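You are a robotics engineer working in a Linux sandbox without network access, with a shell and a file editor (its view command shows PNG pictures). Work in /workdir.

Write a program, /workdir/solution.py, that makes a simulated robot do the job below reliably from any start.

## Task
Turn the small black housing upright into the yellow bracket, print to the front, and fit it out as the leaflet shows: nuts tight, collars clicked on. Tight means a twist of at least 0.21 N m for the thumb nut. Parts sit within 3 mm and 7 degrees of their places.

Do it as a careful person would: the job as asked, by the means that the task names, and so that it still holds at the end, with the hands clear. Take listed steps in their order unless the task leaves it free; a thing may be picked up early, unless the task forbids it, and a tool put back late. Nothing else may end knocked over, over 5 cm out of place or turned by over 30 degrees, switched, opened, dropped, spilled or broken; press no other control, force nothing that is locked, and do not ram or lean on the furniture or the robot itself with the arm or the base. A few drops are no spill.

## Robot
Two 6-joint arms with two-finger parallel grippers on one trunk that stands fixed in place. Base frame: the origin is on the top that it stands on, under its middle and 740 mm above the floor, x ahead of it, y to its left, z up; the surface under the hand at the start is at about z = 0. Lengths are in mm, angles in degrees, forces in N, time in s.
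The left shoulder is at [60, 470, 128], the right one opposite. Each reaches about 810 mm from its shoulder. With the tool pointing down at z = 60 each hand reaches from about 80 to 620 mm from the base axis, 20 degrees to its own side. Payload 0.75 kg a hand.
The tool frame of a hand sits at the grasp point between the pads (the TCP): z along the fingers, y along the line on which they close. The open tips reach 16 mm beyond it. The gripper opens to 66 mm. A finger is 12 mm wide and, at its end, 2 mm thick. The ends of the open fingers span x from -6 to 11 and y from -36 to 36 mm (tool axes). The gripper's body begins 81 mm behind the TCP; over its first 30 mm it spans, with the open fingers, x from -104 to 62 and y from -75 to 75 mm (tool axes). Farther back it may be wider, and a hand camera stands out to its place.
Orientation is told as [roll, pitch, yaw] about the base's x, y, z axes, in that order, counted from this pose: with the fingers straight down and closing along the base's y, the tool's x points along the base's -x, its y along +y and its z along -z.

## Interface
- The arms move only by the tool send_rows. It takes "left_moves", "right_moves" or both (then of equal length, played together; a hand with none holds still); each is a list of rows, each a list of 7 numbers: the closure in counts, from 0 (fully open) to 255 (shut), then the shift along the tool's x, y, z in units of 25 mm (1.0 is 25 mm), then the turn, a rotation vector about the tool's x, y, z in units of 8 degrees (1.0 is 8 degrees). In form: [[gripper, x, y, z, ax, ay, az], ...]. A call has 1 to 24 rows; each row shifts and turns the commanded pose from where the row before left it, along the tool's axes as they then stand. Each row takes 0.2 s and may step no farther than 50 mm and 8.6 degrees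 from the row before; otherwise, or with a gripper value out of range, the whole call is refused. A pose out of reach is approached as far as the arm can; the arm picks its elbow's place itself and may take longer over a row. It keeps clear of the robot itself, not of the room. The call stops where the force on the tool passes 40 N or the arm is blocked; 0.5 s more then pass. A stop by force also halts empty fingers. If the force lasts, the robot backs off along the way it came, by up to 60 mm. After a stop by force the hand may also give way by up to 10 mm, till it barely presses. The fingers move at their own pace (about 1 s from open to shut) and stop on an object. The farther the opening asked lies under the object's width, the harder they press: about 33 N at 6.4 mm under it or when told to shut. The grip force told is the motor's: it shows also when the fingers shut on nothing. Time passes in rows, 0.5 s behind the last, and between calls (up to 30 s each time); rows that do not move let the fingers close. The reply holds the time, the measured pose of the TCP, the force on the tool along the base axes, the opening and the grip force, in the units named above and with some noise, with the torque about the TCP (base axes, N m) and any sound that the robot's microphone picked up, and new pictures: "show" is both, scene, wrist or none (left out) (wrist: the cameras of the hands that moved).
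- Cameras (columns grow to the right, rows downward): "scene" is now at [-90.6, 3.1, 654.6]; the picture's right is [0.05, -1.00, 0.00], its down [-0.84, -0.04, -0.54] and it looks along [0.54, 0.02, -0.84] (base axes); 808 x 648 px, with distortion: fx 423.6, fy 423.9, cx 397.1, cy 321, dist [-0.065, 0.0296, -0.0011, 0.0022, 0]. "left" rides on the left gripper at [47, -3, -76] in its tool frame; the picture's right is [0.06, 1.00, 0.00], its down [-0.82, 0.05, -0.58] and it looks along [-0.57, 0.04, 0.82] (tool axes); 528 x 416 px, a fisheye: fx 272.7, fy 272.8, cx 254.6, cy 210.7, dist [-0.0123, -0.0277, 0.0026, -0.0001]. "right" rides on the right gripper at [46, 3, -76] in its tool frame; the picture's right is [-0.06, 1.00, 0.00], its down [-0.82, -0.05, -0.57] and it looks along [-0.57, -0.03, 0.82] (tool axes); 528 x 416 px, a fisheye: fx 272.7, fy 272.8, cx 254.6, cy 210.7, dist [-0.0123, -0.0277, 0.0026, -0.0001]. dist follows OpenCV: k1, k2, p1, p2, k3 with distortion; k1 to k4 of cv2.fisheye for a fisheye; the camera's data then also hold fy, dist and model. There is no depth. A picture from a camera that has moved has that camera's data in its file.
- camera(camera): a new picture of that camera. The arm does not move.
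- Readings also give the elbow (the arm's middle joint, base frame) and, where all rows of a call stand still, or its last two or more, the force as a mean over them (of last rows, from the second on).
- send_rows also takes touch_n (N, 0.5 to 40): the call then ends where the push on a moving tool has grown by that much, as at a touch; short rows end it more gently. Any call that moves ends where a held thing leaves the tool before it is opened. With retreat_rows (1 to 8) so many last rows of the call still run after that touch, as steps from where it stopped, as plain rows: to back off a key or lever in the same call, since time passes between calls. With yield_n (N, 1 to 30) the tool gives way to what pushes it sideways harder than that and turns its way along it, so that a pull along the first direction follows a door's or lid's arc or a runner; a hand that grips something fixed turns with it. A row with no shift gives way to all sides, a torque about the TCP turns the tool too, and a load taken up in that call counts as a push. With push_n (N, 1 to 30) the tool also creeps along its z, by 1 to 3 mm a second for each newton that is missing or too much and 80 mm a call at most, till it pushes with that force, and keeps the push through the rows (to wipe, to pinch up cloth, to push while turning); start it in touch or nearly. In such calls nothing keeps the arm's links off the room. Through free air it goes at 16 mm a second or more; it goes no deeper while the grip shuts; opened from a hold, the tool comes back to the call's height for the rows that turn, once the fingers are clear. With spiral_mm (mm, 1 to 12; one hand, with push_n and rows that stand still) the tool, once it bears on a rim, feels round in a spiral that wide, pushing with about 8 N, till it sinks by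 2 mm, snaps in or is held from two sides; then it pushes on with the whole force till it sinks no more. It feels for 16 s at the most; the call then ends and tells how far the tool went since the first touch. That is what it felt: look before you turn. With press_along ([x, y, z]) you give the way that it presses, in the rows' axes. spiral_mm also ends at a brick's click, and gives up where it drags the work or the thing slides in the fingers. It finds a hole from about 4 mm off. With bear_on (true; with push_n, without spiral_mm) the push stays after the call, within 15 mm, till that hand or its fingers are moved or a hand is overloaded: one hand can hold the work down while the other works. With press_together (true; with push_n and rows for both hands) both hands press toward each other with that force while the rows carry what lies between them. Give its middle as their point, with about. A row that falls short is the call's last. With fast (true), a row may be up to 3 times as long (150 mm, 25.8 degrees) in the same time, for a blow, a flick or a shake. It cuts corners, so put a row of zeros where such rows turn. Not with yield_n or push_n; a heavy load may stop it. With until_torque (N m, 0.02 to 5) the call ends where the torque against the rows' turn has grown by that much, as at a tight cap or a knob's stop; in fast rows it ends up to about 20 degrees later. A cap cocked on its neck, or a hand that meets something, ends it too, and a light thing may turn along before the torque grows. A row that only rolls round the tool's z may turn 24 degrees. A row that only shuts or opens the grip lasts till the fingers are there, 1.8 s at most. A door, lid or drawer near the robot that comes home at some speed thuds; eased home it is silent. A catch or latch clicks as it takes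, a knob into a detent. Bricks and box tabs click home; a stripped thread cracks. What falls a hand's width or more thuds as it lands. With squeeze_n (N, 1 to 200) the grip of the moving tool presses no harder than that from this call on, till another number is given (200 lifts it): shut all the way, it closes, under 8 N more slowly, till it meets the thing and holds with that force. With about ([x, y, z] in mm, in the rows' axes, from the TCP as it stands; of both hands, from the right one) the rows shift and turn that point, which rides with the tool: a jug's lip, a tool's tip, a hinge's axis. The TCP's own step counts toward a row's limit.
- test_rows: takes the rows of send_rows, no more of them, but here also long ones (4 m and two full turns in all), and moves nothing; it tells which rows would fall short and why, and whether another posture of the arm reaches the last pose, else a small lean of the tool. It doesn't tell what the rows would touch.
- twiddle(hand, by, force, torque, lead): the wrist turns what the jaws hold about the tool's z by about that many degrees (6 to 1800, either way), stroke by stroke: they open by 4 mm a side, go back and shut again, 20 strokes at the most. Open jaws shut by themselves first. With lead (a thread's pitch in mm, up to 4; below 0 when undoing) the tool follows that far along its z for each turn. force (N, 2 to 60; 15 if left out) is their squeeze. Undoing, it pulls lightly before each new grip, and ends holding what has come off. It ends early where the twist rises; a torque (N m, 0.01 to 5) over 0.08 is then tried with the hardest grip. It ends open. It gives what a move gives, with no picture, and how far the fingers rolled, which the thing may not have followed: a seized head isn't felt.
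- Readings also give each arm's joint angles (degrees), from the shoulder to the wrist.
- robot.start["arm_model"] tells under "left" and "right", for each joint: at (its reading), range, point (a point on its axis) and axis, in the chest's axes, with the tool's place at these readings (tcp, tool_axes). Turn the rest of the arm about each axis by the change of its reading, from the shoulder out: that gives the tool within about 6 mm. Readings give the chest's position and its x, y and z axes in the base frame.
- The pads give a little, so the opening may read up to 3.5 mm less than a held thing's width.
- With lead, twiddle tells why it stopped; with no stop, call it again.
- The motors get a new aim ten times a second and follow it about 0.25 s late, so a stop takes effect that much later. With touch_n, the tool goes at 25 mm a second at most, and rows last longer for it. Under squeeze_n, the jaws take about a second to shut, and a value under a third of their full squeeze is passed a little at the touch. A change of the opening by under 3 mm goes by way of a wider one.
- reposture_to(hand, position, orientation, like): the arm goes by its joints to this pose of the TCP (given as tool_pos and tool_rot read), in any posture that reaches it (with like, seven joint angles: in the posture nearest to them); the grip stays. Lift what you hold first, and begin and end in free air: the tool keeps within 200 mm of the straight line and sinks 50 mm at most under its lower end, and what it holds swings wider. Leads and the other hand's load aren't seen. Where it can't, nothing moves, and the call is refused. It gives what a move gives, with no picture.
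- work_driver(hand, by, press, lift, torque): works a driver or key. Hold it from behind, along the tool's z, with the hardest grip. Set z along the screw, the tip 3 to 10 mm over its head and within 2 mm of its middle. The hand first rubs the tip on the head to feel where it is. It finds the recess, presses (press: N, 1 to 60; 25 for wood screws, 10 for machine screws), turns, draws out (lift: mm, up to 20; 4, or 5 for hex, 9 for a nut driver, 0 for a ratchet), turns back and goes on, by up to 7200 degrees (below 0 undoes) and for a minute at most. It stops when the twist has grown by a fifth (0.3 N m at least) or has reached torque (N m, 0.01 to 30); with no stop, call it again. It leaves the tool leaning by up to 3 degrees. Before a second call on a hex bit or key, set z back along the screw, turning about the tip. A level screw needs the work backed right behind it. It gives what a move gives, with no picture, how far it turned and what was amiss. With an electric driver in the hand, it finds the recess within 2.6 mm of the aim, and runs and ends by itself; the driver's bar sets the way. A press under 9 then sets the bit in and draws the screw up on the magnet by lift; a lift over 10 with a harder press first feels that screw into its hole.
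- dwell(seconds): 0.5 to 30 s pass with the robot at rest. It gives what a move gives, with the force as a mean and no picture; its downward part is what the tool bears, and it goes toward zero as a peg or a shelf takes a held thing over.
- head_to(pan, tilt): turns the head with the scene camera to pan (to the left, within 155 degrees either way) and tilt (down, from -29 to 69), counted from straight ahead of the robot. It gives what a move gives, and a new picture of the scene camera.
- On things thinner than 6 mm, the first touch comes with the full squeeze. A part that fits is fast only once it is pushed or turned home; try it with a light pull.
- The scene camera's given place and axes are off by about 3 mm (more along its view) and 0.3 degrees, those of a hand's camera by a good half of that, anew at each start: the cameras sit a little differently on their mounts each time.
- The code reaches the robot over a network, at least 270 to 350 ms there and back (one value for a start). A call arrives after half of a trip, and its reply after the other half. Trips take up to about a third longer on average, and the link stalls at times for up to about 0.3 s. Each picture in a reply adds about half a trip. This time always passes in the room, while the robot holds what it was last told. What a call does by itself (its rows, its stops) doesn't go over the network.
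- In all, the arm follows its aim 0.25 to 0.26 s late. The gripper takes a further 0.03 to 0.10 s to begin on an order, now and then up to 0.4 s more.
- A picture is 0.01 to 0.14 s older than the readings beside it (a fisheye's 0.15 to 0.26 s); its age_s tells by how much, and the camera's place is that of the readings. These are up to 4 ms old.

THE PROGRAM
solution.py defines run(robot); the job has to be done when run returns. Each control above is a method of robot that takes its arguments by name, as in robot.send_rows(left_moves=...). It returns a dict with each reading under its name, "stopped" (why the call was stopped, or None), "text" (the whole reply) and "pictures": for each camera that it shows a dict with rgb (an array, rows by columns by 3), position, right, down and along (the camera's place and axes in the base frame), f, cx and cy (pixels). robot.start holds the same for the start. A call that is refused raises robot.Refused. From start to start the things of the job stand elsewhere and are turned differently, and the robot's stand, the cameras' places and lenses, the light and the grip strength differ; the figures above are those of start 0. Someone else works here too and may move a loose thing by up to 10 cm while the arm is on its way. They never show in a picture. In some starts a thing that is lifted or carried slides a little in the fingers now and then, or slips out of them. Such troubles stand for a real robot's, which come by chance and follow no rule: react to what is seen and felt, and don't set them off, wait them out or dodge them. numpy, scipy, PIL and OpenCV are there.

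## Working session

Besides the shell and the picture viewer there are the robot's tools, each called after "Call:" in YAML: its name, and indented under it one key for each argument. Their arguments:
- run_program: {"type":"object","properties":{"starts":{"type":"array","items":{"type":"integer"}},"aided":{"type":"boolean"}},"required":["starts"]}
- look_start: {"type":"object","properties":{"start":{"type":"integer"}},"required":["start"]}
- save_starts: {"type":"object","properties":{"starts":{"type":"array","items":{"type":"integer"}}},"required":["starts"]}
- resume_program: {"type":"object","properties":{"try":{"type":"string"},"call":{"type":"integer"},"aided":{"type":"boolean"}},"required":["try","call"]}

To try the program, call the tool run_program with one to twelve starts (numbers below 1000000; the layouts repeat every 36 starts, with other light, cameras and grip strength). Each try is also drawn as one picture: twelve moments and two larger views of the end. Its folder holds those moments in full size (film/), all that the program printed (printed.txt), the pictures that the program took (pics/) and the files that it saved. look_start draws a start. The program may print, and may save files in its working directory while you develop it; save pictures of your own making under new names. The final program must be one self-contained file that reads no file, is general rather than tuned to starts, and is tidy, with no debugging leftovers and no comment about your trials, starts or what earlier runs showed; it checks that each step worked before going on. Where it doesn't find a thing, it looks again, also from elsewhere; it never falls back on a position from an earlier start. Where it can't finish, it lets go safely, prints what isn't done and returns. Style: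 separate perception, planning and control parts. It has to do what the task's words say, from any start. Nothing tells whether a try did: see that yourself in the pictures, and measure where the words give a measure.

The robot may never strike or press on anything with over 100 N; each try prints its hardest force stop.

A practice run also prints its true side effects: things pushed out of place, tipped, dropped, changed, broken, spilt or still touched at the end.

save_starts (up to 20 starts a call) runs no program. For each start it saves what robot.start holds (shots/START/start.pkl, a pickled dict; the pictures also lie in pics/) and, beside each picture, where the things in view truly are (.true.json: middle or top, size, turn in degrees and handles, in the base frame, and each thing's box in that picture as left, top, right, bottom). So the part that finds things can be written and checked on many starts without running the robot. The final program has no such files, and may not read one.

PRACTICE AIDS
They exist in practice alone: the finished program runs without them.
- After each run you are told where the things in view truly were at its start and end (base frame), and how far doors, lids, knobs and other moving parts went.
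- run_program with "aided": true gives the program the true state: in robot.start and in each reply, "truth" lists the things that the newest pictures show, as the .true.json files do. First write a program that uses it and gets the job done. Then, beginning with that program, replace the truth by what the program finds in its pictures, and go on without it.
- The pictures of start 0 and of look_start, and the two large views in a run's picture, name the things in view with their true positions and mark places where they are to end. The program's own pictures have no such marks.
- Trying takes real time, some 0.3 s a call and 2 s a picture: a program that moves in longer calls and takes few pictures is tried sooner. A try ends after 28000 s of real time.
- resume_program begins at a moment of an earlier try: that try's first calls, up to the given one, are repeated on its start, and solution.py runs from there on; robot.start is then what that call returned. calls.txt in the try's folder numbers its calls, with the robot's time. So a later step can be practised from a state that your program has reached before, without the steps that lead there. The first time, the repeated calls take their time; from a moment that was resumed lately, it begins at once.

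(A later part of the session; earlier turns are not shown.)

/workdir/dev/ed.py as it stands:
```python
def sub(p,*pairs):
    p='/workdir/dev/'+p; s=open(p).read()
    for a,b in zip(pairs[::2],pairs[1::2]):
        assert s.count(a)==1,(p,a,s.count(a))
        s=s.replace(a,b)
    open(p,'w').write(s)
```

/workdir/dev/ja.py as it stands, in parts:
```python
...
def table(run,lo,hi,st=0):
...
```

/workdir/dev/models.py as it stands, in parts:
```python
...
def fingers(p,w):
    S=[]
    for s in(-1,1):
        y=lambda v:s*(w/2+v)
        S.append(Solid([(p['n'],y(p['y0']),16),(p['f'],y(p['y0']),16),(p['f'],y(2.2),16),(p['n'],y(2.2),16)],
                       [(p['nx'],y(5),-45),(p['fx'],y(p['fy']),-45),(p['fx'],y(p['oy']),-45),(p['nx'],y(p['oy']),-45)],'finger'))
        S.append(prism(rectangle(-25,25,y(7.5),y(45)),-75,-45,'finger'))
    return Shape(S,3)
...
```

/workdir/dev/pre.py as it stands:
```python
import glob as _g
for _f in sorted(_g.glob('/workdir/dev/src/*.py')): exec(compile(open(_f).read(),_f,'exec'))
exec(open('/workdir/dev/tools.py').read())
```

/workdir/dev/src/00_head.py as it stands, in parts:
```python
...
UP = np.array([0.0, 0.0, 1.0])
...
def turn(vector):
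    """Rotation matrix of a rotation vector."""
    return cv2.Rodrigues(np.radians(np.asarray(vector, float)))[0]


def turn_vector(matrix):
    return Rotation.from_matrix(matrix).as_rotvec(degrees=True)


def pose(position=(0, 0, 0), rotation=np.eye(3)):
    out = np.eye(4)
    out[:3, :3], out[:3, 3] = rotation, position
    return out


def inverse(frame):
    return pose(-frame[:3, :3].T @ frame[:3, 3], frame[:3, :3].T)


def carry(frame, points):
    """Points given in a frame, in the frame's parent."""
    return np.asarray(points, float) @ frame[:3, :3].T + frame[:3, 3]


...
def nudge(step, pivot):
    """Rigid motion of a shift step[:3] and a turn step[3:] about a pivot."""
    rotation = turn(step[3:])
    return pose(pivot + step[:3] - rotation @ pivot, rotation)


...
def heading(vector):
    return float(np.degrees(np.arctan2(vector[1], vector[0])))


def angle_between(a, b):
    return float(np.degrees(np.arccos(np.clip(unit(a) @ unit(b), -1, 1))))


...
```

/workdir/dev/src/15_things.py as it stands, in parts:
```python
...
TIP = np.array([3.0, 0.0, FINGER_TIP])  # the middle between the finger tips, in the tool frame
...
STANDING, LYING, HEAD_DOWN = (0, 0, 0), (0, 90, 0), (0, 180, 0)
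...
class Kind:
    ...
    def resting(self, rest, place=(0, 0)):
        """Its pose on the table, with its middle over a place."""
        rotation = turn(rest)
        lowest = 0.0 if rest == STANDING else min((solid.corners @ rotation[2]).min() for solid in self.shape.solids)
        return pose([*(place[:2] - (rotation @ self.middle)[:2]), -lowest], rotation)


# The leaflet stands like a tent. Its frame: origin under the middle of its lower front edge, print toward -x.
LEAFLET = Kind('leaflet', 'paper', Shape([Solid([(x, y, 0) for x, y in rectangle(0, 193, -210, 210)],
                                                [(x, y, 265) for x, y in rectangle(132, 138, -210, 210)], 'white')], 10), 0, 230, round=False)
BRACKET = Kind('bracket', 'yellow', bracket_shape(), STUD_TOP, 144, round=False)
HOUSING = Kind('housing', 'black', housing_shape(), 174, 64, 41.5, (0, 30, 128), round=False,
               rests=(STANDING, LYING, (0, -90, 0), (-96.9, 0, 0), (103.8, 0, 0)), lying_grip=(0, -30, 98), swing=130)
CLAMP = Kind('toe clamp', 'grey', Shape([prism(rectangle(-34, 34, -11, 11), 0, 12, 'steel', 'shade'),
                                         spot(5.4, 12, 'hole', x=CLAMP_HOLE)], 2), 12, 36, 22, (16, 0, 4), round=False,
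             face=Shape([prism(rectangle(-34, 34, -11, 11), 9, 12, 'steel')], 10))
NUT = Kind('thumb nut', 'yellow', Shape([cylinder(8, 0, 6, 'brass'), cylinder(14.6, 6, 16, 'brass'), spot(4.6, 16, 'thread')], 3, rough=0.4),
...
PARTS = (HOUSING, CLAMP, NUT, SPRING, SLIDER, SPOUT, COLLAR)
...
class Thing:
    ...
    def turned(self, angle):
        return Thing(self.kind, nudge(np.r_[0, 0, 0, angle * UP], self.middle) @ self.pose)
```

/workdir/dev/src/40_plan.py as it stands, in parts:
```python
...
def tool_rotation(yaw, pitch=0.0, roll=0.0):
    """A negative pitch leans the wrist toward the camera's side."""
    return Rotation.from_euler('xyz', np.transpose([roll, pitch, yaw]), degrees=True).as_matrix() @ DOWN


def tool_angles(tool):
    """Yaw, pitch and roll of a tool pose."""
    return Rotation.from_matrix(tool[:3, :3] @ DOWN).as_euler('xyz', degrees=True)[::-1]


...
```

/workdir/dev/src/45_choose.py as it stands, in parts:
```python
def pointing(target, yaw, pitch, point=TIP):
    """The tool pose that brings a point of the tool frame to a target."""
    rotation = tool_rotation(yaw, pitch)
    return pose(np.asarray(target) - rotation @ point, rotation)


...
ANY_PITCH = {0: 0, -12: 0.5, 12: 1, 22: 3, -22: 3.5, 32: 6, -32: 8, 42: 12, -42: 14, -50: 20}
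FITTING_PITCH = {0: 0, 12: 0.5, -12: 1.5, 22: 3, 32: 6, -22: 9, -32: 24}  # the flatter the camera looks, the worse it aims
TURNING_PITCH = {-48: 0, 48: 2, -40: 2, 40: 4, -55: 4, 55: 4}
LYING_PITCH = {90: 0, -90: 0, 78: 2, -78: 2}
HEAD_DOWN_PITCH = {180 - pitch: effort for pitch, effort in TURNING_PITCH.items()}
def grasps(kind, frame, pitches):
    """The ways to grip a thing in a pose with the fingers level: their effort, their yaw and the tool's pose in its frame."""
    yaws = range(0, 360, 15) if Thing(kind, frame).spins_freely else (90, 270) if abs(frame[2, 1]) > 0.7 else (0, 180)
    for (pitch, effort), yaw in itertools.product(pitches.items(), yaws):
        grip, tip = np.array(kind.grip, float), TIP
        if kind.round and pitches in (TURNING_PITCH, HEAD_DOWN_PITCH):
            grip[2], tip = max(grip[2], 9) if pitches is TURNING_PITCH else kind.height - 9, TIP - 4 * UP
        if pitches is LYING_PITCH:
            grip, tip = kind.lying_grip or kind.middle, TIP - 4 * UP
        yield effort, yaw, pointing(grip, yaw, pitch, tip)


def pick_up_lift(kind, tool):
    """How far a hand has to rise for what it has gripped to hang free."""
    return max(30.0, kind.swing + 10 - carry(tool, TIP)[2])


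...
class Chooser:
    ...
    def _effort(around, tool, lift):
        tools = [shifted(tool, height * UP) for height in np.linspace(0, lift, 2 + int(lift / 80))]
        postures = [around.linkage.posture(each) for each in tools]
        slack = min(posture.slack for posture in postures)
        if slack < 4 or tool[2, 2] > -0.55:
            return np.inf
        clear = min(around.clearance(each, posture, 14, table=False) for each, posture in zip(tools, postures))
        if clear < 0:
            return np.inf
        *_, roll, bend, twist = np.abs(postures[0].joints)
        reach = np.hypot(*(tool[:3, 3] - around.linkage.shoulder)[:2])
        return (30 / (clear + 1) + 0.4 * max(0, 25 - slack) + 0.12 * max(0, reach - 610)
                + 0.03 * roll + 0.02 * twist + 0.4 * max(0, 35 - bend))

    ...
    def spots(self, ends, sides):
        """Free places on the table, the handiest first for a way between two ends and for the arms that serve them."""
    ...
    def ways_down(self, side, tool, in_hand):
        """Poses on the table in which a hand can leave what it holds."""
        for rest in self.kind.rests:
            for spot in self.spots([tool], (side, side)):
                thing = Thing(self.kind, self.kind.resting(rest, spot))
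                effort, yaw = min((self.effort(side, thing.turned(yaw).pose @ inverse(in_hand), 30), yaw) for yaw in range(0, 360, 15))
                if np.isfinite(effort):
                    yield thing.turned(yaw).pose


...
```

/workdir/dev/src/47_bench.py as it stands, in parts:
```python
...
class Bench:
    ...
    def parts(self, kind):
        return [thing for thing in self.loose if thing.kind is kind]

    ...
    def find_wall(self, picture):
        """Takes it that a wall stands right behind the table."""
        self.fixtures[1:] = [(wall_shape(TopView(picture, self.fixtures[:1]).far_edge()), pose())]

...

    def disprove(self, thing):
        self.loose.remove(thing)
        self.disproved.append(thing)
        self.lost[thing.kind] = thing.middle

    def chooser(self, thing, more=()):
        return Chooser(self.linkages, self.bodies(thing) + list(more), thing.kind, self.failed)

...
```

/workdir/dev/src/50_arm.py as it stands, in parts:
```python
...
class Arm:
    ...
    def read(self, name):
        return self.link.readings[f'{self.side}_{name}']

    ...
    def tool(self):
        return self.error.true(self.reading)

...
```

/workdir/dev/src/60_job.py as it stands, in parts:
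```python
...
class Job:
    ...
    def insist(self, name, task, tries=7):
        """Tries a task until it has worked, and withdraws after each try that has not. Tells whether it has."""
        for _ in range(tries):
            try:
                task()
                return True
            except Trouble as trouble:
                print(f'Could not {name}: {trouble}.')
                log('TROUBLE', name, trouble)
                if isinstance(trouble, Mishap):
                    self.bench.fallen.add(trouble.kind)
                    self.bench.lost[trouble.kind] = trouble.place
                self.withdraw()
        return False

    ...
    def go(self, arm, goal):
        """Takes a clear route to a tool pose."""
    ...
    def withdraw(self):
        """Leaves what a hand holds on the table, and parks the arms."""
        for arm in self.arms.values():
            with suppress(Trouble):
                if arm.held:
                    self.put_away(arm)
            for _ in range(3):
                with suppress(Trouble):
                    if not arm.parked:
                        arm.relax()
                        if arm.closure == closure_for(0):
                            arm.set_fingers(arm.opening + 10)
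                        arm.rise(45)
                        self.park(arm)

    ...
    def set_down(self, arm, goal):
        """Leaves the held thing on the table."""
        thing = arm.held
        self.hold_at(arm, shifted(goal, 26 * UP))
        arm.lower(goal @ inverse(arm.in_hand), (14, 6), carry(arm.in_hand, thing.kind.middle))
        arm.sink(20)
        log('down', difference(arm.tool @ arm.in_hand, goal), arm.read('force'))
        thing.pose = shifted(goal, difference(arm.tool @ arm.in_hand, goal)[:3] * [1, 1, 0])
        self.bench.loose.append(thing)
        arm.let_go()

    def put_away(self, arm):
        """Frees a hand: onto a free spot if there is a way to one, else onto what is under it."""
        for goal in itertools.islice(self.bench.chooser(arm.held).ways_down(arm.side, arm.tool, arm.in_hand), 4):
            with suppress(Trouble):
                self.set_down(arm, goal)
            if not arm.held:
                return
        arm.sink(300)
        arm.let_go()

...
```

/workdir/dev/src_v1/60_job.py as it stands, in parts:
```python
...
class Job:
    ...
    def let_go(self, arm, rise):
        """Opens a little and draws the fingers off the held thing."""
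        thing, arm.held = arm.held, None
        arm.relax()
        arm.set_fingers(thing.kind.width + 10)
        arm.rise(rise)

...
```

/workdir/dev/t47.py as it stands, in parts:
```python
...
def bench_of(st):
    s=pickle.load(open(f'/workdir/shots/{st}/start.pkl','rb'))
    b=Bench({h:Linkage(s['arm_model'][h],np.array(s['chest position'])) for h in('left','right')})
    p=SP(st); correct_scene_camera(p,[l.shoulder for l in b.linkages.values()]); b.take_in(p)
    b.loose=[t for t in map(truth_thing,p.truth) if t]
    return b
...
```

```bash
cd /workdir/dev; cat src/27_survey.py src/30_calib.py
```

```text
def ramp(values, low, high):
    return np.clip((values - low) / (high - low), 0, 1)


class TopView:
    """A picture laid onto the table's plane, in which each thing shows as its shadow from the camera.

    Colours are judged against the table's own, which takes out the light and the shade.
    """
    CELL = 1.5
    CORNER, SIZE = np.array([-150.0, -600.0]), np.array([650, 800])

    def __init__(self, picture, fixed, disproved=()):
        self.picture, self.eye, self.disproved = picture, picture.pose[:3, 3], disproved
        places = self.CORNER + self.CELL * np.moveaxis(np.indices(self.SIZE), 0, -1)
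        pixels = picture.project(np.dstack([places, np.zeros(self.SIZE)]))
        self.free = np.float32(picture.shows(pixels) & (np.linalg.norm(places - self.eye[:2], axis=-1) < 3 * self.eye[2]))
        for body in fixed:
            self.cover(body)
        rgb = picture.sample(picture.smooth, pixels)
        bare = (self.free > 0) & (np.abs(places - [200, 0]) < [320, 440]).all(-1)
        self.table = np.median(rgb[bare] if bare.any() else rgb.reshape(-1, 3), 0)
        self.colours = self.classify(rgb)
        self.colours['paper'] = cv2.morphologyEx(self.colours['white'], cv2.MORPH_CLOSE, np.ones((41, 41)))

    def classify(self, rgb):
        """For each colour, how surely the samples have it."""
        r, g, b = np.moveaxis(np.log((rgb + 8) / (self.table + 8)), -1, 0)
        light, red, blue = (r + g + b) / 3, r - g, b - (r + g) / 2
        orange, green = ramp(red + 0.15 * blue, 0.15, 0.3), ramp(-red, 0.25, 0.45)
        grey = ramp(blue, 0.05, 0.12) * (1 - green)
        return {'orange': orange, 'green': green, 'yellow': ramp(-blue, 0.25, 0.45) * (1 - orange), 'grey': grey,
                'white': grey * ramp(light, -0.05, 0.1), 'black': np.maximum(ramp(-light, 0.6, 0.85) * (1 - green), orange)}

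    def far_edge(self):
        """The x at which the table ends."""
        bare = self.free * (np.max(list(self.colours.values()), 0) < 0.5)
        rows = np.flatnonzero(bare.sum(1) > 0.12 * self.free.sum(1) - 5)
        return self.CORNER[0] + self.CELL * max(np.split(rows, np.flatnonzero(np.diff(rows) > 8) + 1), key=len)[-1]

    def shadow(self, body):
        """The outlines of a body's solids, as far as they are below the camera, in cells."""
        (shape, frame), ceiling = body, 0.92 * self.eye[2]
        for solid in shape.solids:
            corners = carry(frame, solid.corners)
            below, above = corners[corners[:, 2] < ceiling], corners[corners[:, 2] >= ceiling, None]
            cuts = below + (above - below) * (ceiling - below[:, 2:]) / (above - below)[..., 2:]
            corners = np.vstack([below, *cuts]) - self.eye
            if len(corners):
                yield ((self.eye[:2] - corners[:, :2] * self.eye[2] / corners[:, 2:] - self.CORNER) / self.CELL)[:, ::-1]

    @staticmethod
    def paint(image, outlines, value, margin=0):
        for outline in outlines:
            hull = cv2.convexHull(np.int32(outline * 16))
            cv2.fillConvexPoly(image, hull, value, cv2.LINE_8, 4)
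            if margin:
                cv2.polylines(image, [hull], True, value, 2 * margin, cv2.LINE_8, 4)

    def cover(self, body, margin=3):
        """Leaves what a body hides out of the search."""
        self.paint(self.free, self.shadow(body), 0, margin)

    def shows(self, points):
        cells = np.clip((points[:, :2] - self.CORNER) / self.CELL, 0, self.SIZE - 1).astype(int)
        return self.free[cells[:, 0], cells[:, 1]] > 0

    def visible_share(self, thing):
        inside = np.zeros_like(self.free)
        self.paint(inside, self.shadow(thing.body), 1)
        return (inside * self.free).sum() / max(inside.sum(), 1)

    @staticmethod
    def _window(image, corner, size):
        return cv2.warpAffine(image, np.float32([[1, 0, -corner[0]], [0, 1, -corner[1]]]), tuple(size), flags=cv2.INTER_NEAREST)

    def match(self, thing, reach):
        """Shifts a thing by up to `reach` onto a patch of its colour. Returns how well the two agree, and the thing."""
        if not (outlines := list(self.shadow((thing.kind.face or thing.kind.shape, thing.pose)))):
            return 0.0, thing
        corners = np.clip(np.vstack(outlines), -40, self.SIZE[::-1] + 40)
        rim, reach = int(np.clip(0.15 * np.ptp(corners, axis=0).min(), 4, 10)), int(reach / self.CELL)
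        low = np.floor(corners.min(0)).astype(int) - rim
        size = np.ceil(corners.max(0)).astype(int) + rim - low
        inside = np.zeros(size[::-1], np.float32)
        self.paint(inside, [outline - low for outline in outlines], 1)
        around = cv2.dilate(inside, np.ones((2 * rim + 1,) * 2)) - inside
        free = self._window(self.free, low - reach, size + 2 * reach)
        colour = self._window(self.colours[thing.kind.colour], low - reach, size + 2 * reach) * free
        common = cv2.matchTemplate(colour, inside, cv2.TM_CCORR)
        union = cv2.matchTemplate(0.25 + 0.75 * free, inside, cv2.TM_CCORR) + cv2.matchTemplate(colour + 0.12 * (1 - free), around, cv2.TM_CCORR)
        score = common / (union + 1)
        best = np.unravel_index(np.argmax(score), score.shape)
        shift = (np.array(best) - reach) * self.CELL * max(0.2, 1 - thing.middle[2] / self.eye[2])
        return float(score[best]), Thing(thing.kind, shifted(thing.pose, [*shift, 0]))

    def settle(self, thing, reach, turns=(0,)):
        """The place and turn near a thing's that match best, found first roughly and then finely."""
        for angles in (turns, (0, -3, 3, -6, 6), (0, -1.5, 1.5)):
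            score, thing = max((self.match(thing.turned(angle), reach) for angle in ((0,) if thing.spins_freely else angles)),
                               key=lambda trial: trial[0])
            reach = 6 + thing.kind.radius / 8
        if thing.kind is CLAMP:
            thing = min(thing, thing.turned(180), key=self._light_at_hole)
        return score, thing

    def _light_at_hole(self, clamp):
        points = carry(clamp.pose, [(x, y, CLAMP.height) for x, y in arc(CLAMP_HOLE, 0, 2.5, count=8)])
        return self.picture.sample(self.picture.smooth, self.picture.project(points)[None]).mean()

    def patches(self, colour, radius):
        """Middle and half the extent of each patch of a colour that suits a thing's radius, the largest first."""
        mask = cv2.morphologyEx(np.uint8(self.colours[colour] * self.free > 0.5), cv2.MORPH_OPEN, np.ones((3, 3)))
        _, _, stats, middles = cv2.connectedComponentsWithStats(mask)
        extents, areas = self.CELL * stats[:, 2:4].max(1) / 2, self.CELL ** 2 * stats[:, 4]
        whole = (stats[:, :2] > 0).all(1) & (stats[:, :2] + stats[:, 2:4] < self.SIZE[::-1]).all(1) | (colour == 'paper')
        return [(tuple(self.CORNER + self.CELL * middles[n, ::-1]), extents[n]) for n in 1 + np.argsort(-areas[1:])
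                if whole[n] and areas[n] > 0.7 * radius ** 2 and extents[n] < 50 + 3 * radius]

    def explain(self, kinds, place, extent):
        """The thing that best explains a patch, and its score. A part is more likely standing, as it was laid out."""
        options = []
        for kind in kinds:
            for rest in (rest for rest in kind.rests if rest != HEAD_DOWN):
                height = Thing(kind, kind.resting(rest)).middle[2]
                under = place + (self.eye[:2] - place) * height / max(self.eye[2], 2 * height)
                turns = range(-45, 46, 15) if kind in (BRACKET, LEAFLET) else range(0, 360, 15)
                score, thing = self.settle(Thing(kind, kind.resting(rest, under)), 8 + 0.6 * extent, turns)
                score -= (0.15 if kind.height < 25 else 0.05) * (kind.round and rest != STANDING)
                options.append((score - 0.25 * sum(thing.resembles(other) for other in self.disproved), thing))
        return max(options, key=lambda option: option[0])

    def find(self, wanted, known=()):
        """At most the things that `wanted` lists by their kinds, which have one colour. Known things are tried first."""
        wanted, found, trials = list(wanted), [], {}

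        def accept(options, least):
            for score, thing in sorted(options, key=lambda option: -option[0]):
                if score > least and thing.kind in wanted:
                    wanted.remove(thing.kind)
                    found.append(thing)
                    self.cover(thing.body, margin=2)

        accept([self.settle(thing, 10) for thing in known], 0.65)
        while wanted and (fresh := [patch for patch in self.patches(wanted[0].colour, min(kind.radius for kind in wanted))
                                    if patch[0] not in trials]):
            score, thing = trials[fresh[0][0]] = self.explain(set(wanted), *fresh[0])
            log('   patch', np.array(fresh[0][0]), thing.kind.name, round(score, 2))
            if score > 0.6:
                self.cover(thing.body, margin=2)
            if score > 0.8 and len(wanted) == 1:
                break
        accept(trials.values(), 0.55)
        return found


def find_bracket(view):
    for bracket in view.find([BRACKET]):
        fit = fit_edges(view.picture, [bracket.body], [], bracket.pose[:3, 3], [10, 10, 0.01, 0.01, 0.01, 3], reaches=(4, 3, 2, 1.5))
        return Thing(BRACKET, fit.motion @ bracket.pose)
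    return None


def silhouettes(picture, thing, others, rests):
    """The poses near a thing's, resting as it does or in the other ways, that suit a patch of its colour about equally well."""
    kind, view = thing.kind, TopView(picture, others)
    trials = [view.settle(thing, 40, range(-45, 46, 15))]
    trials += [view.settle(Thing(kind, kind.resting(rest, trials[0][1].middle)), 20, range(0, 360, 15)) for rest in rests]
    log('   silhouettes', [round(score, 2) for score, _ in trials])
    return [guess for score, guess in trials if score > max(0.5, max(trial[0] for trial in trials) - 0.15)]


def by_edges(picture, guesses, others, search, least):
    """The guess at a resting thing whose edges a picture shows best, fitted to them; None if no score is over `least`."""
    fits = [(fit_resting(picture, guess, others, search), guess) for guess in guesses]
    log('   edges', [(round(fit.score, 2), fit.count, fit.step) for fit, _ in fits])
    fit, guess = max(fits, key=lambda pair: pair[0].score, default=(None, None))
    return Thing(guess.kind, fit.motion @ guess.pose) if fit and fit.score > least else None


def locate(picture, thing, others, any_rest):
    """Where a hand's picture shows a thing that was thought to rest near a pose, or None.

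    Its colour tells roughly where it is, its edges tell exactly, and also which way up if that is in doubt.
    Where the light tints it like the table, the edges have to do alone.
    """
    rests = thing.kind.rests
    if thing.kind is HOUSING:
        return by_edges(picture, [thing], others, 18, 0.4)
    return (by_edges(picture, silhouettes(picture, thing, others, rests * any_rest), others, 5, 0.25)
            or by_edges(picture, [thing], others, 24, 0.42)
            or by_edges(picture, silhouettes(picture, thing, others, rests), others, 5, 0.42))


def shows_in_bore(picture, kind, mouth):
    """Whether the spring or the slider is seen down in a tower."""
    def colours(radii):
        points = [mouth + [x, y, 0] for radius in radii for x, y in arc(0, 0, radius)]
        return picture.sample(picture.smooth, picture.project(points)[None])[0] + 8

    inside, rim = colours((3, 5, 7, 9)), np.median(colours((13, 14)), 0)
    if kind is SPRING:
        return np.percentile(inside[:, 1] / inside[:, 0], 75) > 1.25 * rim[1] / rim[0]
    return np.percentile(inside.sum(1), 85) > 1.4 * rim.sum()


def find_in_place(picture, thing, others):
    """A fitted part as a picture shows it, or None if it is not where it belongs."""
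    fit = fit_edges(picture, [thing.body], others, thing.middle, [1.5, 1.5, 1, 0.7, 0.7, 0.01 if thing.spins_freely else 1.5],
                    search=5, depth_doubt=thing.kind.depth_doubt)
    log('   in place', round(fit.score, 2), fit.count, fit.step)
    seated = fit.score > 0.35 and np.linalg.norm(fit.step[:3]) < 4.5 and np.linalg.norm(fit.step[3:]) < 6
    return Thing(thing.kind, shifted(thing.pose, fit.step[:3] * [1, 1, 0])) if seated else None


class PoseError:
    """Kalman filter for how far a tool truly lies from its reading.

    The error is linear in offsets, scale errors and sag of the joints, an offset of the whole arm and one of
    the tool; the rest is a local term that fades with the distance from the last observation.
    """
    SPREAD = np.r_[0.8, 0.8, 1.0, 2.0, 2.0, 2.0,  [0.5] * 6,  0.2, 0.4, 0.3, 0.6,  3.0, 3.0, 2.0,  1.0, 1.0, 1.0, 0.5, 0.5, 0.5,
                   0.7, 0.7, 0.7, 0.15, 0.15, 0.15]
    USUAL_JOINTS = np.array([60.0, 20.0, 70.0, 0.0, 80.0, 0.0])

    def __init__(self, linkage):
        self.linkage = linkage
        self.state = np.zeros(len(self.SPREAD))
        self.covariance = np.diag(self.SPREAD ** 2)
        self.last_seen = pose()

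    def _fading(self, reading):
        step = difference(reading, self.last_seen)
        return np.exp(-np.linalg.norm(step[:3]) / 150 - np.linalg.norm(step[3:]) / 90)

    def _terms(self, reading):
        posture, tcp = self.linkage.posture(reading), reading[:3, 3]
        joints = np.vstack([np.radians(np.cross(posture.axes, tcp - posture.points)).T, posture.axes.T])
        _, shoulder, elbow, wrist = posture.points[:4]
        weights = (((shoulder + elbow) / 2, 8, 1), ((elbow + wrist) / 2, 8, 2), (wrist + 0.35 * (tcp - wrist), 9, 4))
        torques = [sum(np.cross(place - posture.points[j], -weight * UP) @ posture.axes[j] / 1000
                       for place, weight, last in weights if j <= last) for j in range(1, 5)]
        usual = self.USUAL_JOINTS * [-np.sign(shoulder[1]), 1, 1, 1, 1, 1]
        return np.hstack([joints, joints * np.radians(posture.joints - usual), joints[:, 1:5] * torques, np.eye(6)[:, :3],
                          np.kron(np.eye(2), reading[:3, :3]), np.eye(6)])

    def _carried_to(self, reading):
        keep = np.r_[np.ones(len(self.state) - 6), np.full(6, self._fading(reading))]
        return keep * self.state, self.covariance * np.outer(keep, keep) + np.diag((1 - keep ** 2) * self.SPREAD ** 2)

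    def true(self, reading):
        return displaced(reading, self._terms(reading) @ self._carried_to(reading)[0])

    def reading(self, true):
        reading = true
        for _ in range(2):
            reading = displaced(reading, difference(true, self.true(reading)))
        return reading

    def doubt(self, reading):
        """Covariance of the true pose."""
        terms = self._terms(reading)
        return terms @ self._carried_to(reading)[1] @ terms.T

    def learn(self, reading, information, evidence, noise):
        """Takes in that the true pose lies off the estimate by x, where information @ x = evidence."""
        terms = self._terms(reading)
        state, covariance = self._carried_to(reading)
        soften = np.linalg.inv(np.eye(6) + information @ np.diag(np.square(noise)))
        self.covariance = np.linalg.inv(np.linalg.inv(covariance) + terms.T @ soften @ information @ terms)
        self.state = state + self.covariance @ terms.T @ soften @ evidence
        self.last_seen = reading
```

```bash
cd /workdir/dev; cat > /tmp/e.py <<'EOF'
from ed import sub
sub('src/15_things.py',
'''        return pose([*(place[:2] - (rotation @ self.middle)[:2]), -lowest], rotation)
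''',
'''        return pose([*(place[:2] - (rotation @ self.middle)[:2]), -lowest], rotation)

    def slant(self, rotation, rest):
        """By how much an attitude differs from a way to rest."""
        up, resting_up = rotation[2], turn(rest)[2]
        return abs(angle_between(up, UP) - angle_between(resting_up, UP)) if self.round else angle_between(up, resting_up)

    def unsteadiness(self, rotation):
        """How bad an attitude is to be left in: it rather stands, as long as it will not topple."""
        topples_at = 0.6 * heading([self.height, 2 * self.radius])
        return min(self.slant(rotation, rest) + topples_at * (rest != STANDING) for rest in self.rests)
''')
sub('src/45_choose.py',
'''    for (pitch, effort), yaw in itertools.product(pitches.items(), yaws):
        grip, tip = np.array(kind.grip, float), TIP
        if kind.round and pitches in (TURNING_PITCH, HEAD_DOWN_PITCH):
            grip[2], tip = max(grip[2], 9) if pitches is TURNING_PITCH else kind.height - 9, TIP - 4 * UP
        if pitches is LYING_PITCH:
            grip, tip = kind.lying_grip or kind.middle, TIP - 4 * UP
        yield effort, yaw, pointing(grip, yaw, pitch, tip)
''',
'''    beyond = min(7, (kind.height - kind.grip[2]) / 2)  # how far the tips reach past the point that the pads press on
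    point = kind.grip + beyond * UP
    if pitches is LYING_PITCH:
        point, beyond = kind.lying_grip or kind.middle, 4
    elif kind.round and pitches in (TURNING_PITCH, HEAD_DOWN_PITCH):
        point, beyond = UP * (max(kind.grip[2], 9) if pitches is TURNING_PITCH else kind.height - 9), 4
    for (pitch, effort), yaw in itertools.product(pitches.items(), yaws):
        yield effort, yaw, pointing(point, yaw, pitch, TIP - beyond * UP)
''',
'''FITTING_PITCH = {0: 0, 12: 0.5, -12: 1.5, 22: 3, 32: 6,''', '''FITTING_PITCH = {0: 0, 12: 0.5, -12: 1.5, 22: 3, 32: 10,''',
'''def pick_up_lift(kind, tool):''',
'''def too_flat(tool):
    return angle_between(tool[:3, 2], -UP) > 57


def pick_up_lift(kind, tool):''',
'''if slack < 4 or tool[2, 2] > -0.55:''', '''if slack < 4 or too_flat(tool):''',
'''        """Poses on the table in which a hand can leave what it holds."""
        for rest in self.kind.rests:
            for spot in self.spots([tool], (side, side)):
                thing = Thing(self.kind, self.kind.resting(rest, spot))
                effort, yaw = min((self.effort(side, thing.turned(yaw).pose @ inverse(in_hand), 30), yaw) for yaw in range(0, 360, 15))
                if np.isfinite(effort):
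                    yield thing.turned(yaw).pose
''',
'''        """Poses on the table in which a hand can leave what it holds; aslant, if that has turned far in the fingers."""
        attitudes = sorted((tool_rotation(0, pitch) @ in_hand[:3, :3] for pitch in range(-54, 55, 2)), key=self.kind.unsteadiness)
        for attitude, spot in itertools.product(attitudes, itertools.islice(self.spots([tool], (side, side)), 5)):
            thing = Thing(self.kind, self.kind.resting(tuple(turn_vector(attitude)), spot))
            effort, yaw = min((self.effort(side, thing.turned(yaw).pose @ inverse(in_hand), 30), yaw) for yaw in range(0, 360, 20))
            if effort < 30:
                yield thing.turned(yaw).pose
''')
sub('src/47_bench.py',
'''    def disprove(self, thing):''',
'''    def note_fall(self, kind, place):
        self.fallen.add(kind)
        self.lost[kind] = place

    def put_back(self, thing):
        """Notes a part that a hand has left on the table. One that was left aslant has to be found anew."""
        if min(thing.kind.slant(thing.pose[:3, :3], rest) for rest in thing.kind.rests) > 3:
            self.note_fall(thing.kind, thing.middle)
        else:
            self.loose.append(thing)

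    def disprove(self, thing):''')
sub('src/60_job.py',
'''                    self.bench.fallen.add(trouble.kind)
                    self.bench.lost[trouble.kind] = trouble.place
''', '''                    self.bench.note_fall(trouble.kind, trouble.place)
''',
'''        for _ in range(3):
            self.go(arm, frame @ inverse(arm.in_hand))
''', '''        for _ in range(3):
            if too_flat(tool := frame @ inverse(arm.in_hand)):
                break
            self.go(arm, tool)
''',
'''        self.bench.loose.append(thing)
        arm.let_go()
''', '''        self.bench.put_back(thing)
        arm.let_go()
''',
'''        for goal in itertools.islice(self.bench.chooser(arm.held).ways_down(arm.side, arm.tool, arm.in_hand), 4):
            with suppress(Trouble):
                self.set_down(arm, goal)
            if not arm.held:
                return
''', '''        for tried in range(5):
            ways = self.bench.chooser(arm.held).ways_down(arm.side, arm.tool, arm.in_hand)
            for goal in itertools.islice(ways, tried, tried + 1):
                with suppress(Trouble):
                    self.set_down(arm, goal)
            if not arm.held:
                return
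''')
EOF
PYTHONPATH=. python3 /tmp/e.py; ./b.sh /dev/null; cat t47.py | head -60; cat off.py | head -120
```

```text
exec(open('pre.py').read())
def log(*a): pass
import time
def bench_of(st):
    s=pickle.load(open(f'/workdir/shots/{st}/start.pkl','rb'))
    b=Bench({h:Linkage(s['arm_model'][h],np.array(s['chest position'])) for h in('left','right')})
    p=SP(st); correct_scene_camera(p,[l.shoulder for l in b.linkages.values()]); b.take_in(p)
    b.loose=[t for t in map(truth_thing,p.truth) if t]
    return b
if __name__=='__main__':
    b=bench_of(26); h=b.parts(HOUSING)[0]
    for pitch in (-48,48,-40,55):
        g=pointing(HOUSING.other_grip,0,pitch,TIP-5*UP)
        print(pitch,[round(Surroundings(b.linkages['left'],[(HOUSING.shape,pose([300,200,0]))],41.5+e).clearance(pose([300,200,0])@g,table=False),1) for e in(8,14,20)],
          [round(Surroundings(b.linkages['left'],[(HOUSING.shape,pose([300,200,0]))],41.5+e).clearance(pose([300,200,0])@pointing(HOUSING.grip,0,pitch),table=False),1) for e in(8,14,20)])
    for to in ((46,290),(0,290),(-20,260),(100,295),(150,320)):
        h.pose=shifted(h.pose,np.r_[to-h.middle[:2],0]); t0=time.time()
        th,pl=b.plan(b.steps[0]); print(to,[(t.side,carry(t.grasp,TIP),tool_angles(t.grasp),t.goal[:3,3],round(t.effort)) for t in pl],round(time.time()-t0), pl and b.opening_for(pl[0].side,h,h.pose@pl[0].grasp))
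# offline: the whole job with a kinematic fake robot and perception stubs
import os,sys,json; os.makedirs(f'/tmp/off{os.getpid()}',exist_ok=True); os.chdir(f'/tmp/off{os.getpid()}')
exec(compile(open('/workdir/solution.py').read(),'/workdir/solution.py','exec'))
exec(open('/workdir/dev/tools.py').read())
LOG=[]
def log(*a): LOG.append(a)
def keep(*a,**k): pass
def checkpoint(*a): pass
class Fake:
    Refused=KeyError
    def __init__(s,start):
        s.start=start; s.r={k:v for k,v in start.items() if k!='pictures'}; s.w=dict(left=0,right=0); s.rows=0; s.calls=0
        s.P={h:toolpose(s.r,h) for h in('left','right')}
    def send_rows(s,**k):
        s.calls+=1
        for h in s.P:
            for r in k.get(h+'_moves',[]):
                assert 0<=r[0]<=255 and np.linalg.norm(r[1:4])<=2 and (np.linalg.norm(r[4:])<=8.6/8 or not any(r[1:6]) and abs(r[6])<=3),r
                s.P[h]=s.P[h]@pose(np.array(r[1:4])*25,turn(np.array(r[4:])*8)); s.r[h+'_width']=max(s.w[h],66*(1-r[0]/255)); s.rows+=1
            s.r[h+'_tool_pos']=list(s.P[h][:3,3]); s.r[h+'_tool_rot']=list(tool_angles(s.P[h])[::-1])
        return dict(s.r,text='',stopped='torque' if 'until_torque' in k else None,pictures={})
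    def camera(s,camera): return dict(text='',stopped=None,pictures=s.start['pictures'])
def joint_play(p): return np.full(6,1e-4)
class Pic: tool=pose()
Job.observe=lambda s,arm:Pic; Job.measure_load=lambda *a:None; Job.on_seat=lambda s,a,p,st,g:g; Job.survey=lambda s:s.park()
Arm.tighten=lambda s,r:0.4; Arm.look=lambda s:Pic; Arm.calibrate_mount=lambda s,p:None
Arm.localise=lambda *a:Fit(pose(),1.,100,0,0,0)
def locate(p,thing,*a):
    for h in F.w: F.w[h]=thing.kind.width
    return thing
def find_in_place(p,thing,*a):
    for h in F.w: F.w[h]=NUT.width if thing.kind is NUT else 0
    return thing
def shows_in_bore(*a): return True
Arm.sink=lambda s,d:s.rise(-6)
def insert(s,arm,step,goal,offset): arm.follow(leg(arm.tool,goal@inverse(arm.in_hand))); return True
Job.insert=insert
def dry(st,jitter=0,seed=0):
    global F; LOG.clear(); rng=np.random.default_rng(seed)
    F=Fake(pickle.load(open(f'/workdir/shots/{st}/start.pkl','rb'))); job=Job(F); b=job.bench; t0=time.time()
    p=SP(st); correct_scene_camera(p,[l.shoulder for l in b.linkages.values()]); b.take_in(p)
    first=sorted(t.kind.name for t in b.loose)
    b.loose=[t for t in map(truth_thing,p.truth) if t]
    if st%36==26 and sum(t.kind is CLAMP for t in b.loose)<2: b.loose.append(Thing(CLAMP,pose([-91,-22,0],turn([0,0,40]))))
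    tasks=list(job.tasks())[1:]; job.park()
    while tasks and job.insist(*tasks[0],tries=3): tasks.pop(0)
    job.withdraw()
    pl=[a for a in LOG if a[0]=='PLAN']
    print(st,'OK' if not tasks else 'FAILED '+tasks[0][0],len(b.loose),'rows',F.rows,'cpu',round(time.time()-t0),'relays',[a[1][-6:] for a in pl if len(a[3])>1][1:],'hard',[(a[1][-10:],t[3]) for a in pl for t in a[3][:1] if t[3]>27],
          'clear',[a[1] for a in LOG if a[0]=='CLEAR'],'strokes',[(a[1][0],a[2]) for a in LOG if a[0]=='strokes'],flush=True)
if __name__=='__main__':
    for st in sys.argv[1:]: dry(int(st))
```

```bash
cd /workdir/dev; cat > t58.py <<'EOF'
exec(open('t47.py').read().split("if __name__")[0])
b=bench_of(2)
b.find_wall(SP(2))
for kind in PARTS:
    th=b.parts(kind)[0]
    for gp,piv in ((0,0),(32,-53),(0,45),(0,-45),(-32,45),(0,80),(0,-80)):
        if kind is CLAMP and abs(piv)>50: continue
        g=[g for e,y,g in grasps(kind,pose(),{gp:0})][0]
        in_hand=nudge(np.r_[0,0,0,0,piv,0],TIP/2)@inverse(g)
        tool=pointing([304,55,130],0,0)
        t0=time.time()
        w=next(b.chooser(th).ways_down('right',tool,in_hand),None)
        if w is None: print(kind.name,gp,piv,'NONE',round(time.time()-t0,1)); continue
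        print(kind.name,gp,piv,'at',w[:3,3].round(),'tool',tool_angles(w@inverse(in_hand)).round(),'tipz',carry(w@inverse(in_hand),TIP)[2].round(1),'slants',[round(kind.slant(w[:3,:3],r)) for r in kind.rests],round(time.time()-t0,1))
EOF
python3 t58.py
```

```text
housing 0 0 at [ 150. -200.    0.] tool [80.  0.  0.] tipz 128.0 slants [0, 90, 90, 97, 104] 0.2
housing 32 -53 at [ 165. -114.   21.] tool [80. -6.  0.] tipz 12.5 slants [91, 179, 1, 90, 90] 0.1
housing 0 45 at [ 150. -201.    0.] tool [100. -44.  -0.] tipz 129.5 slants [1, 89, 91, 97, 104] 0.1
housing 0 -45 at [ 149. -199.    0.] tool [140.  44.   0.] tipz 131.6 slants [1, 91, 89, 97, 104] 0.1
housing -32 45 at [ 135. -286.   19.] tool [80. 12. -0.] tipz 12.8 slants [89, 1, 179, 90, 90] 0.1
housing 0 80 at [ 135. -286.   19.] tool [80. 10. -0.] tipz 9.6 slants [90, 0, 180, 90, 90] 0.1
housing 0 -80 at [ 165. -114.   19.] tool [ 80. -10.   0.] tipz 12.1 slants [90, 180, 0, 90, 90] 0.1
toe clamp 0 0 at [170. -20.   0.] tool [80.  0.  0.] tipz 4.0 slants [0] 0.1
toe clamp 0 45 at [170. -20.   1.] tool [ 20. -44.   0.] tipz 5.5 slants [1] 0.1
toe clamp 0 -45 at [170. -20.   1.] tool [120.  44.   0.] tipz 8.2 slants [1] 0.1
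toe clamp -32 45 at [168. -21.  13.] tool [ 20. -54.  -0.] tipz 12.7 slants [23] 0.2
thumb nut 0 0 at [170. -20.   0.] tool [80.  0.  0.] tipz 4.0 slants [0, 90, 180] 0.2
thumb nut 32 -53 at [171. -12.  15.] tool [80. -6.  0.] tipz 8.9 slants [91, 1, 89] 1.4
thumb nut 0 45 at [170. -20.   0.] tool [ 20. -44.   0.] tipz 5.3 slants [1, 89, 179] 0.1
thumb nut 0 -45 at [170. -20.   0.] tool [140.  44.   0.] tipz 7.5 slants [1, 89, 179] 0.1
thumb nut -32 45 at [168. -22.   3.] tool [ 40. -54.   0.] tipz 8.6 slants [23, 67, 157] 0.1
thumb nut 0 80 at [167. -22.   4.] tool [ 40. -54.  -0.] tipz 7.7 slants [26, 64, 154] 0.1
thumb nut 0 -80 at [167. -17.   4.] tool [140.  46.   0.] tipz 10.8 slants [34, 56, 146] 1.2
spring 0 0 at [170. -20.   0.] tool [80.  0.  0.] tipz 32.0 slants [0, 90] 0.1
spring 32 -53 at [174.   2.  11.] tool [80. -6.  0.] tipz 4.3 slants [91, 1] 0.2
spring 0 45 at [170. -20.   0.] tool [140. -44.   0.] tipz 33.3 slants [1, 89] 0.1
spring 0 -45 at [170. -20.   0.] tool [140.  44.   0.] tipz 35.5 slants [1, 89] 0.1
spring -32 45 at [166. -42.  11.] tool [80. 14. -0.] tipz 2.4 slants [91, 1] 0.1
spring 0 80 at [166. -42.  10.] tool [80. 10. -0.] tipz 1.1 slants [90, 0] 0.1
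spring 0 -80 at [174.   2.  10.] tool [ 80. -10.   0.] tipz 3.6 slants [90, 0] 0.1
slider 0 0 at [170. -20.   0.] tool [80.  0.  0.] tipz 7.5 slants [0, 90] 0.1
slider 32 -53 at [171. -13.  11.] tool [80. -6.  0.] tipz 6.7 slants [91, 1] 0.9
slider 0 45 at [170. -20.   0.] tool [ 20. -44.   0.] tipz 8.9 slants [1, 89] 0.1
slider 0 -45 at [170. -20.   0.] tool [140.  44.   0.] tipz 11.0 slants [1, 89] 0.1
slider -32 45 at [168. -22.   4.] tool [ 40. -54.   0.] tipz 13.2 slants [23, 67] 0.1
slider 0 80 at [168. -22.   5.] tool [ 40. -54.  -0.] tipz 12.2 slants [26, 64] 0.1
slider 0 -80 at [167. -18.   6.] tool [140.  48.   0.] tipz 15.5 slants [32, 58] 0.9
hose spout 0 0 at [170. -20.   0.] tool [80.  0.  0.] tipz 30.0 slants [0, 99] 0.1
hose spout 32 -53 at [174.   4.  18.] tool [ 80. -14.  -0.] tipz 5.8 slants [99, 0] 0.1
hose spout 0 45 at [170. -20.   0.] tool [140. -44.   0.] tipz 31.4 slants [1, 98] 0.1
hose spout 0 -45 at [170. -20.   0.] tool [140.  44.   0.] tipz 33.5 slants [1, 98] 0.1
hose spout -32 45 at [182. -41.  18.] tool [120.  22.   0.] tipz 4.3 slants [99, 0] 0.1
hose spout 0 80 at [174. -44.  19.] tool [100.  20.   0.] tipz 3.6 slants [100, 1] 0.1
hose spout 0 -80 at [166.   4.  19.] tool [100. -20.   0.] tipz 5.6 slants [100, 1] 0.1
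collar 0 0 at [170. -20.   0.] tool [80.  0.  0.] tipz 8.0 slants [0, 90, 180] 0.1
collar 32 -53 at [165. -16.  11.] tool [140.  50.   0.] tipz 21.0 slants [35, 55, 145] 0.6
collar 0 45 at [170. -20.   0.] tool [ 20. -44.   0.] tipz 9.5 slants [1, 89, 179] 0.1
collar 0 -45 at [170. -20.   0.] tool [140.  44.   0.] tipz 11.7 slants [1, 89, 179] 0.1
collar -32 45 at [166. -21.   8.] tool [ 20. -54.  -0.] tipz 17.0 slants [23, 67, 157] 0.1
collar 0 80 at [166. -22.   9.] tool [ 20. -54.  -0.] tipz 16.6 slants [26, 64, 154] 0.1
collar 0 -80 at [166. -17.  10.] tool [140.  50.   0.] tipz 20.6 slants [30, 60, 150] 0.6
```

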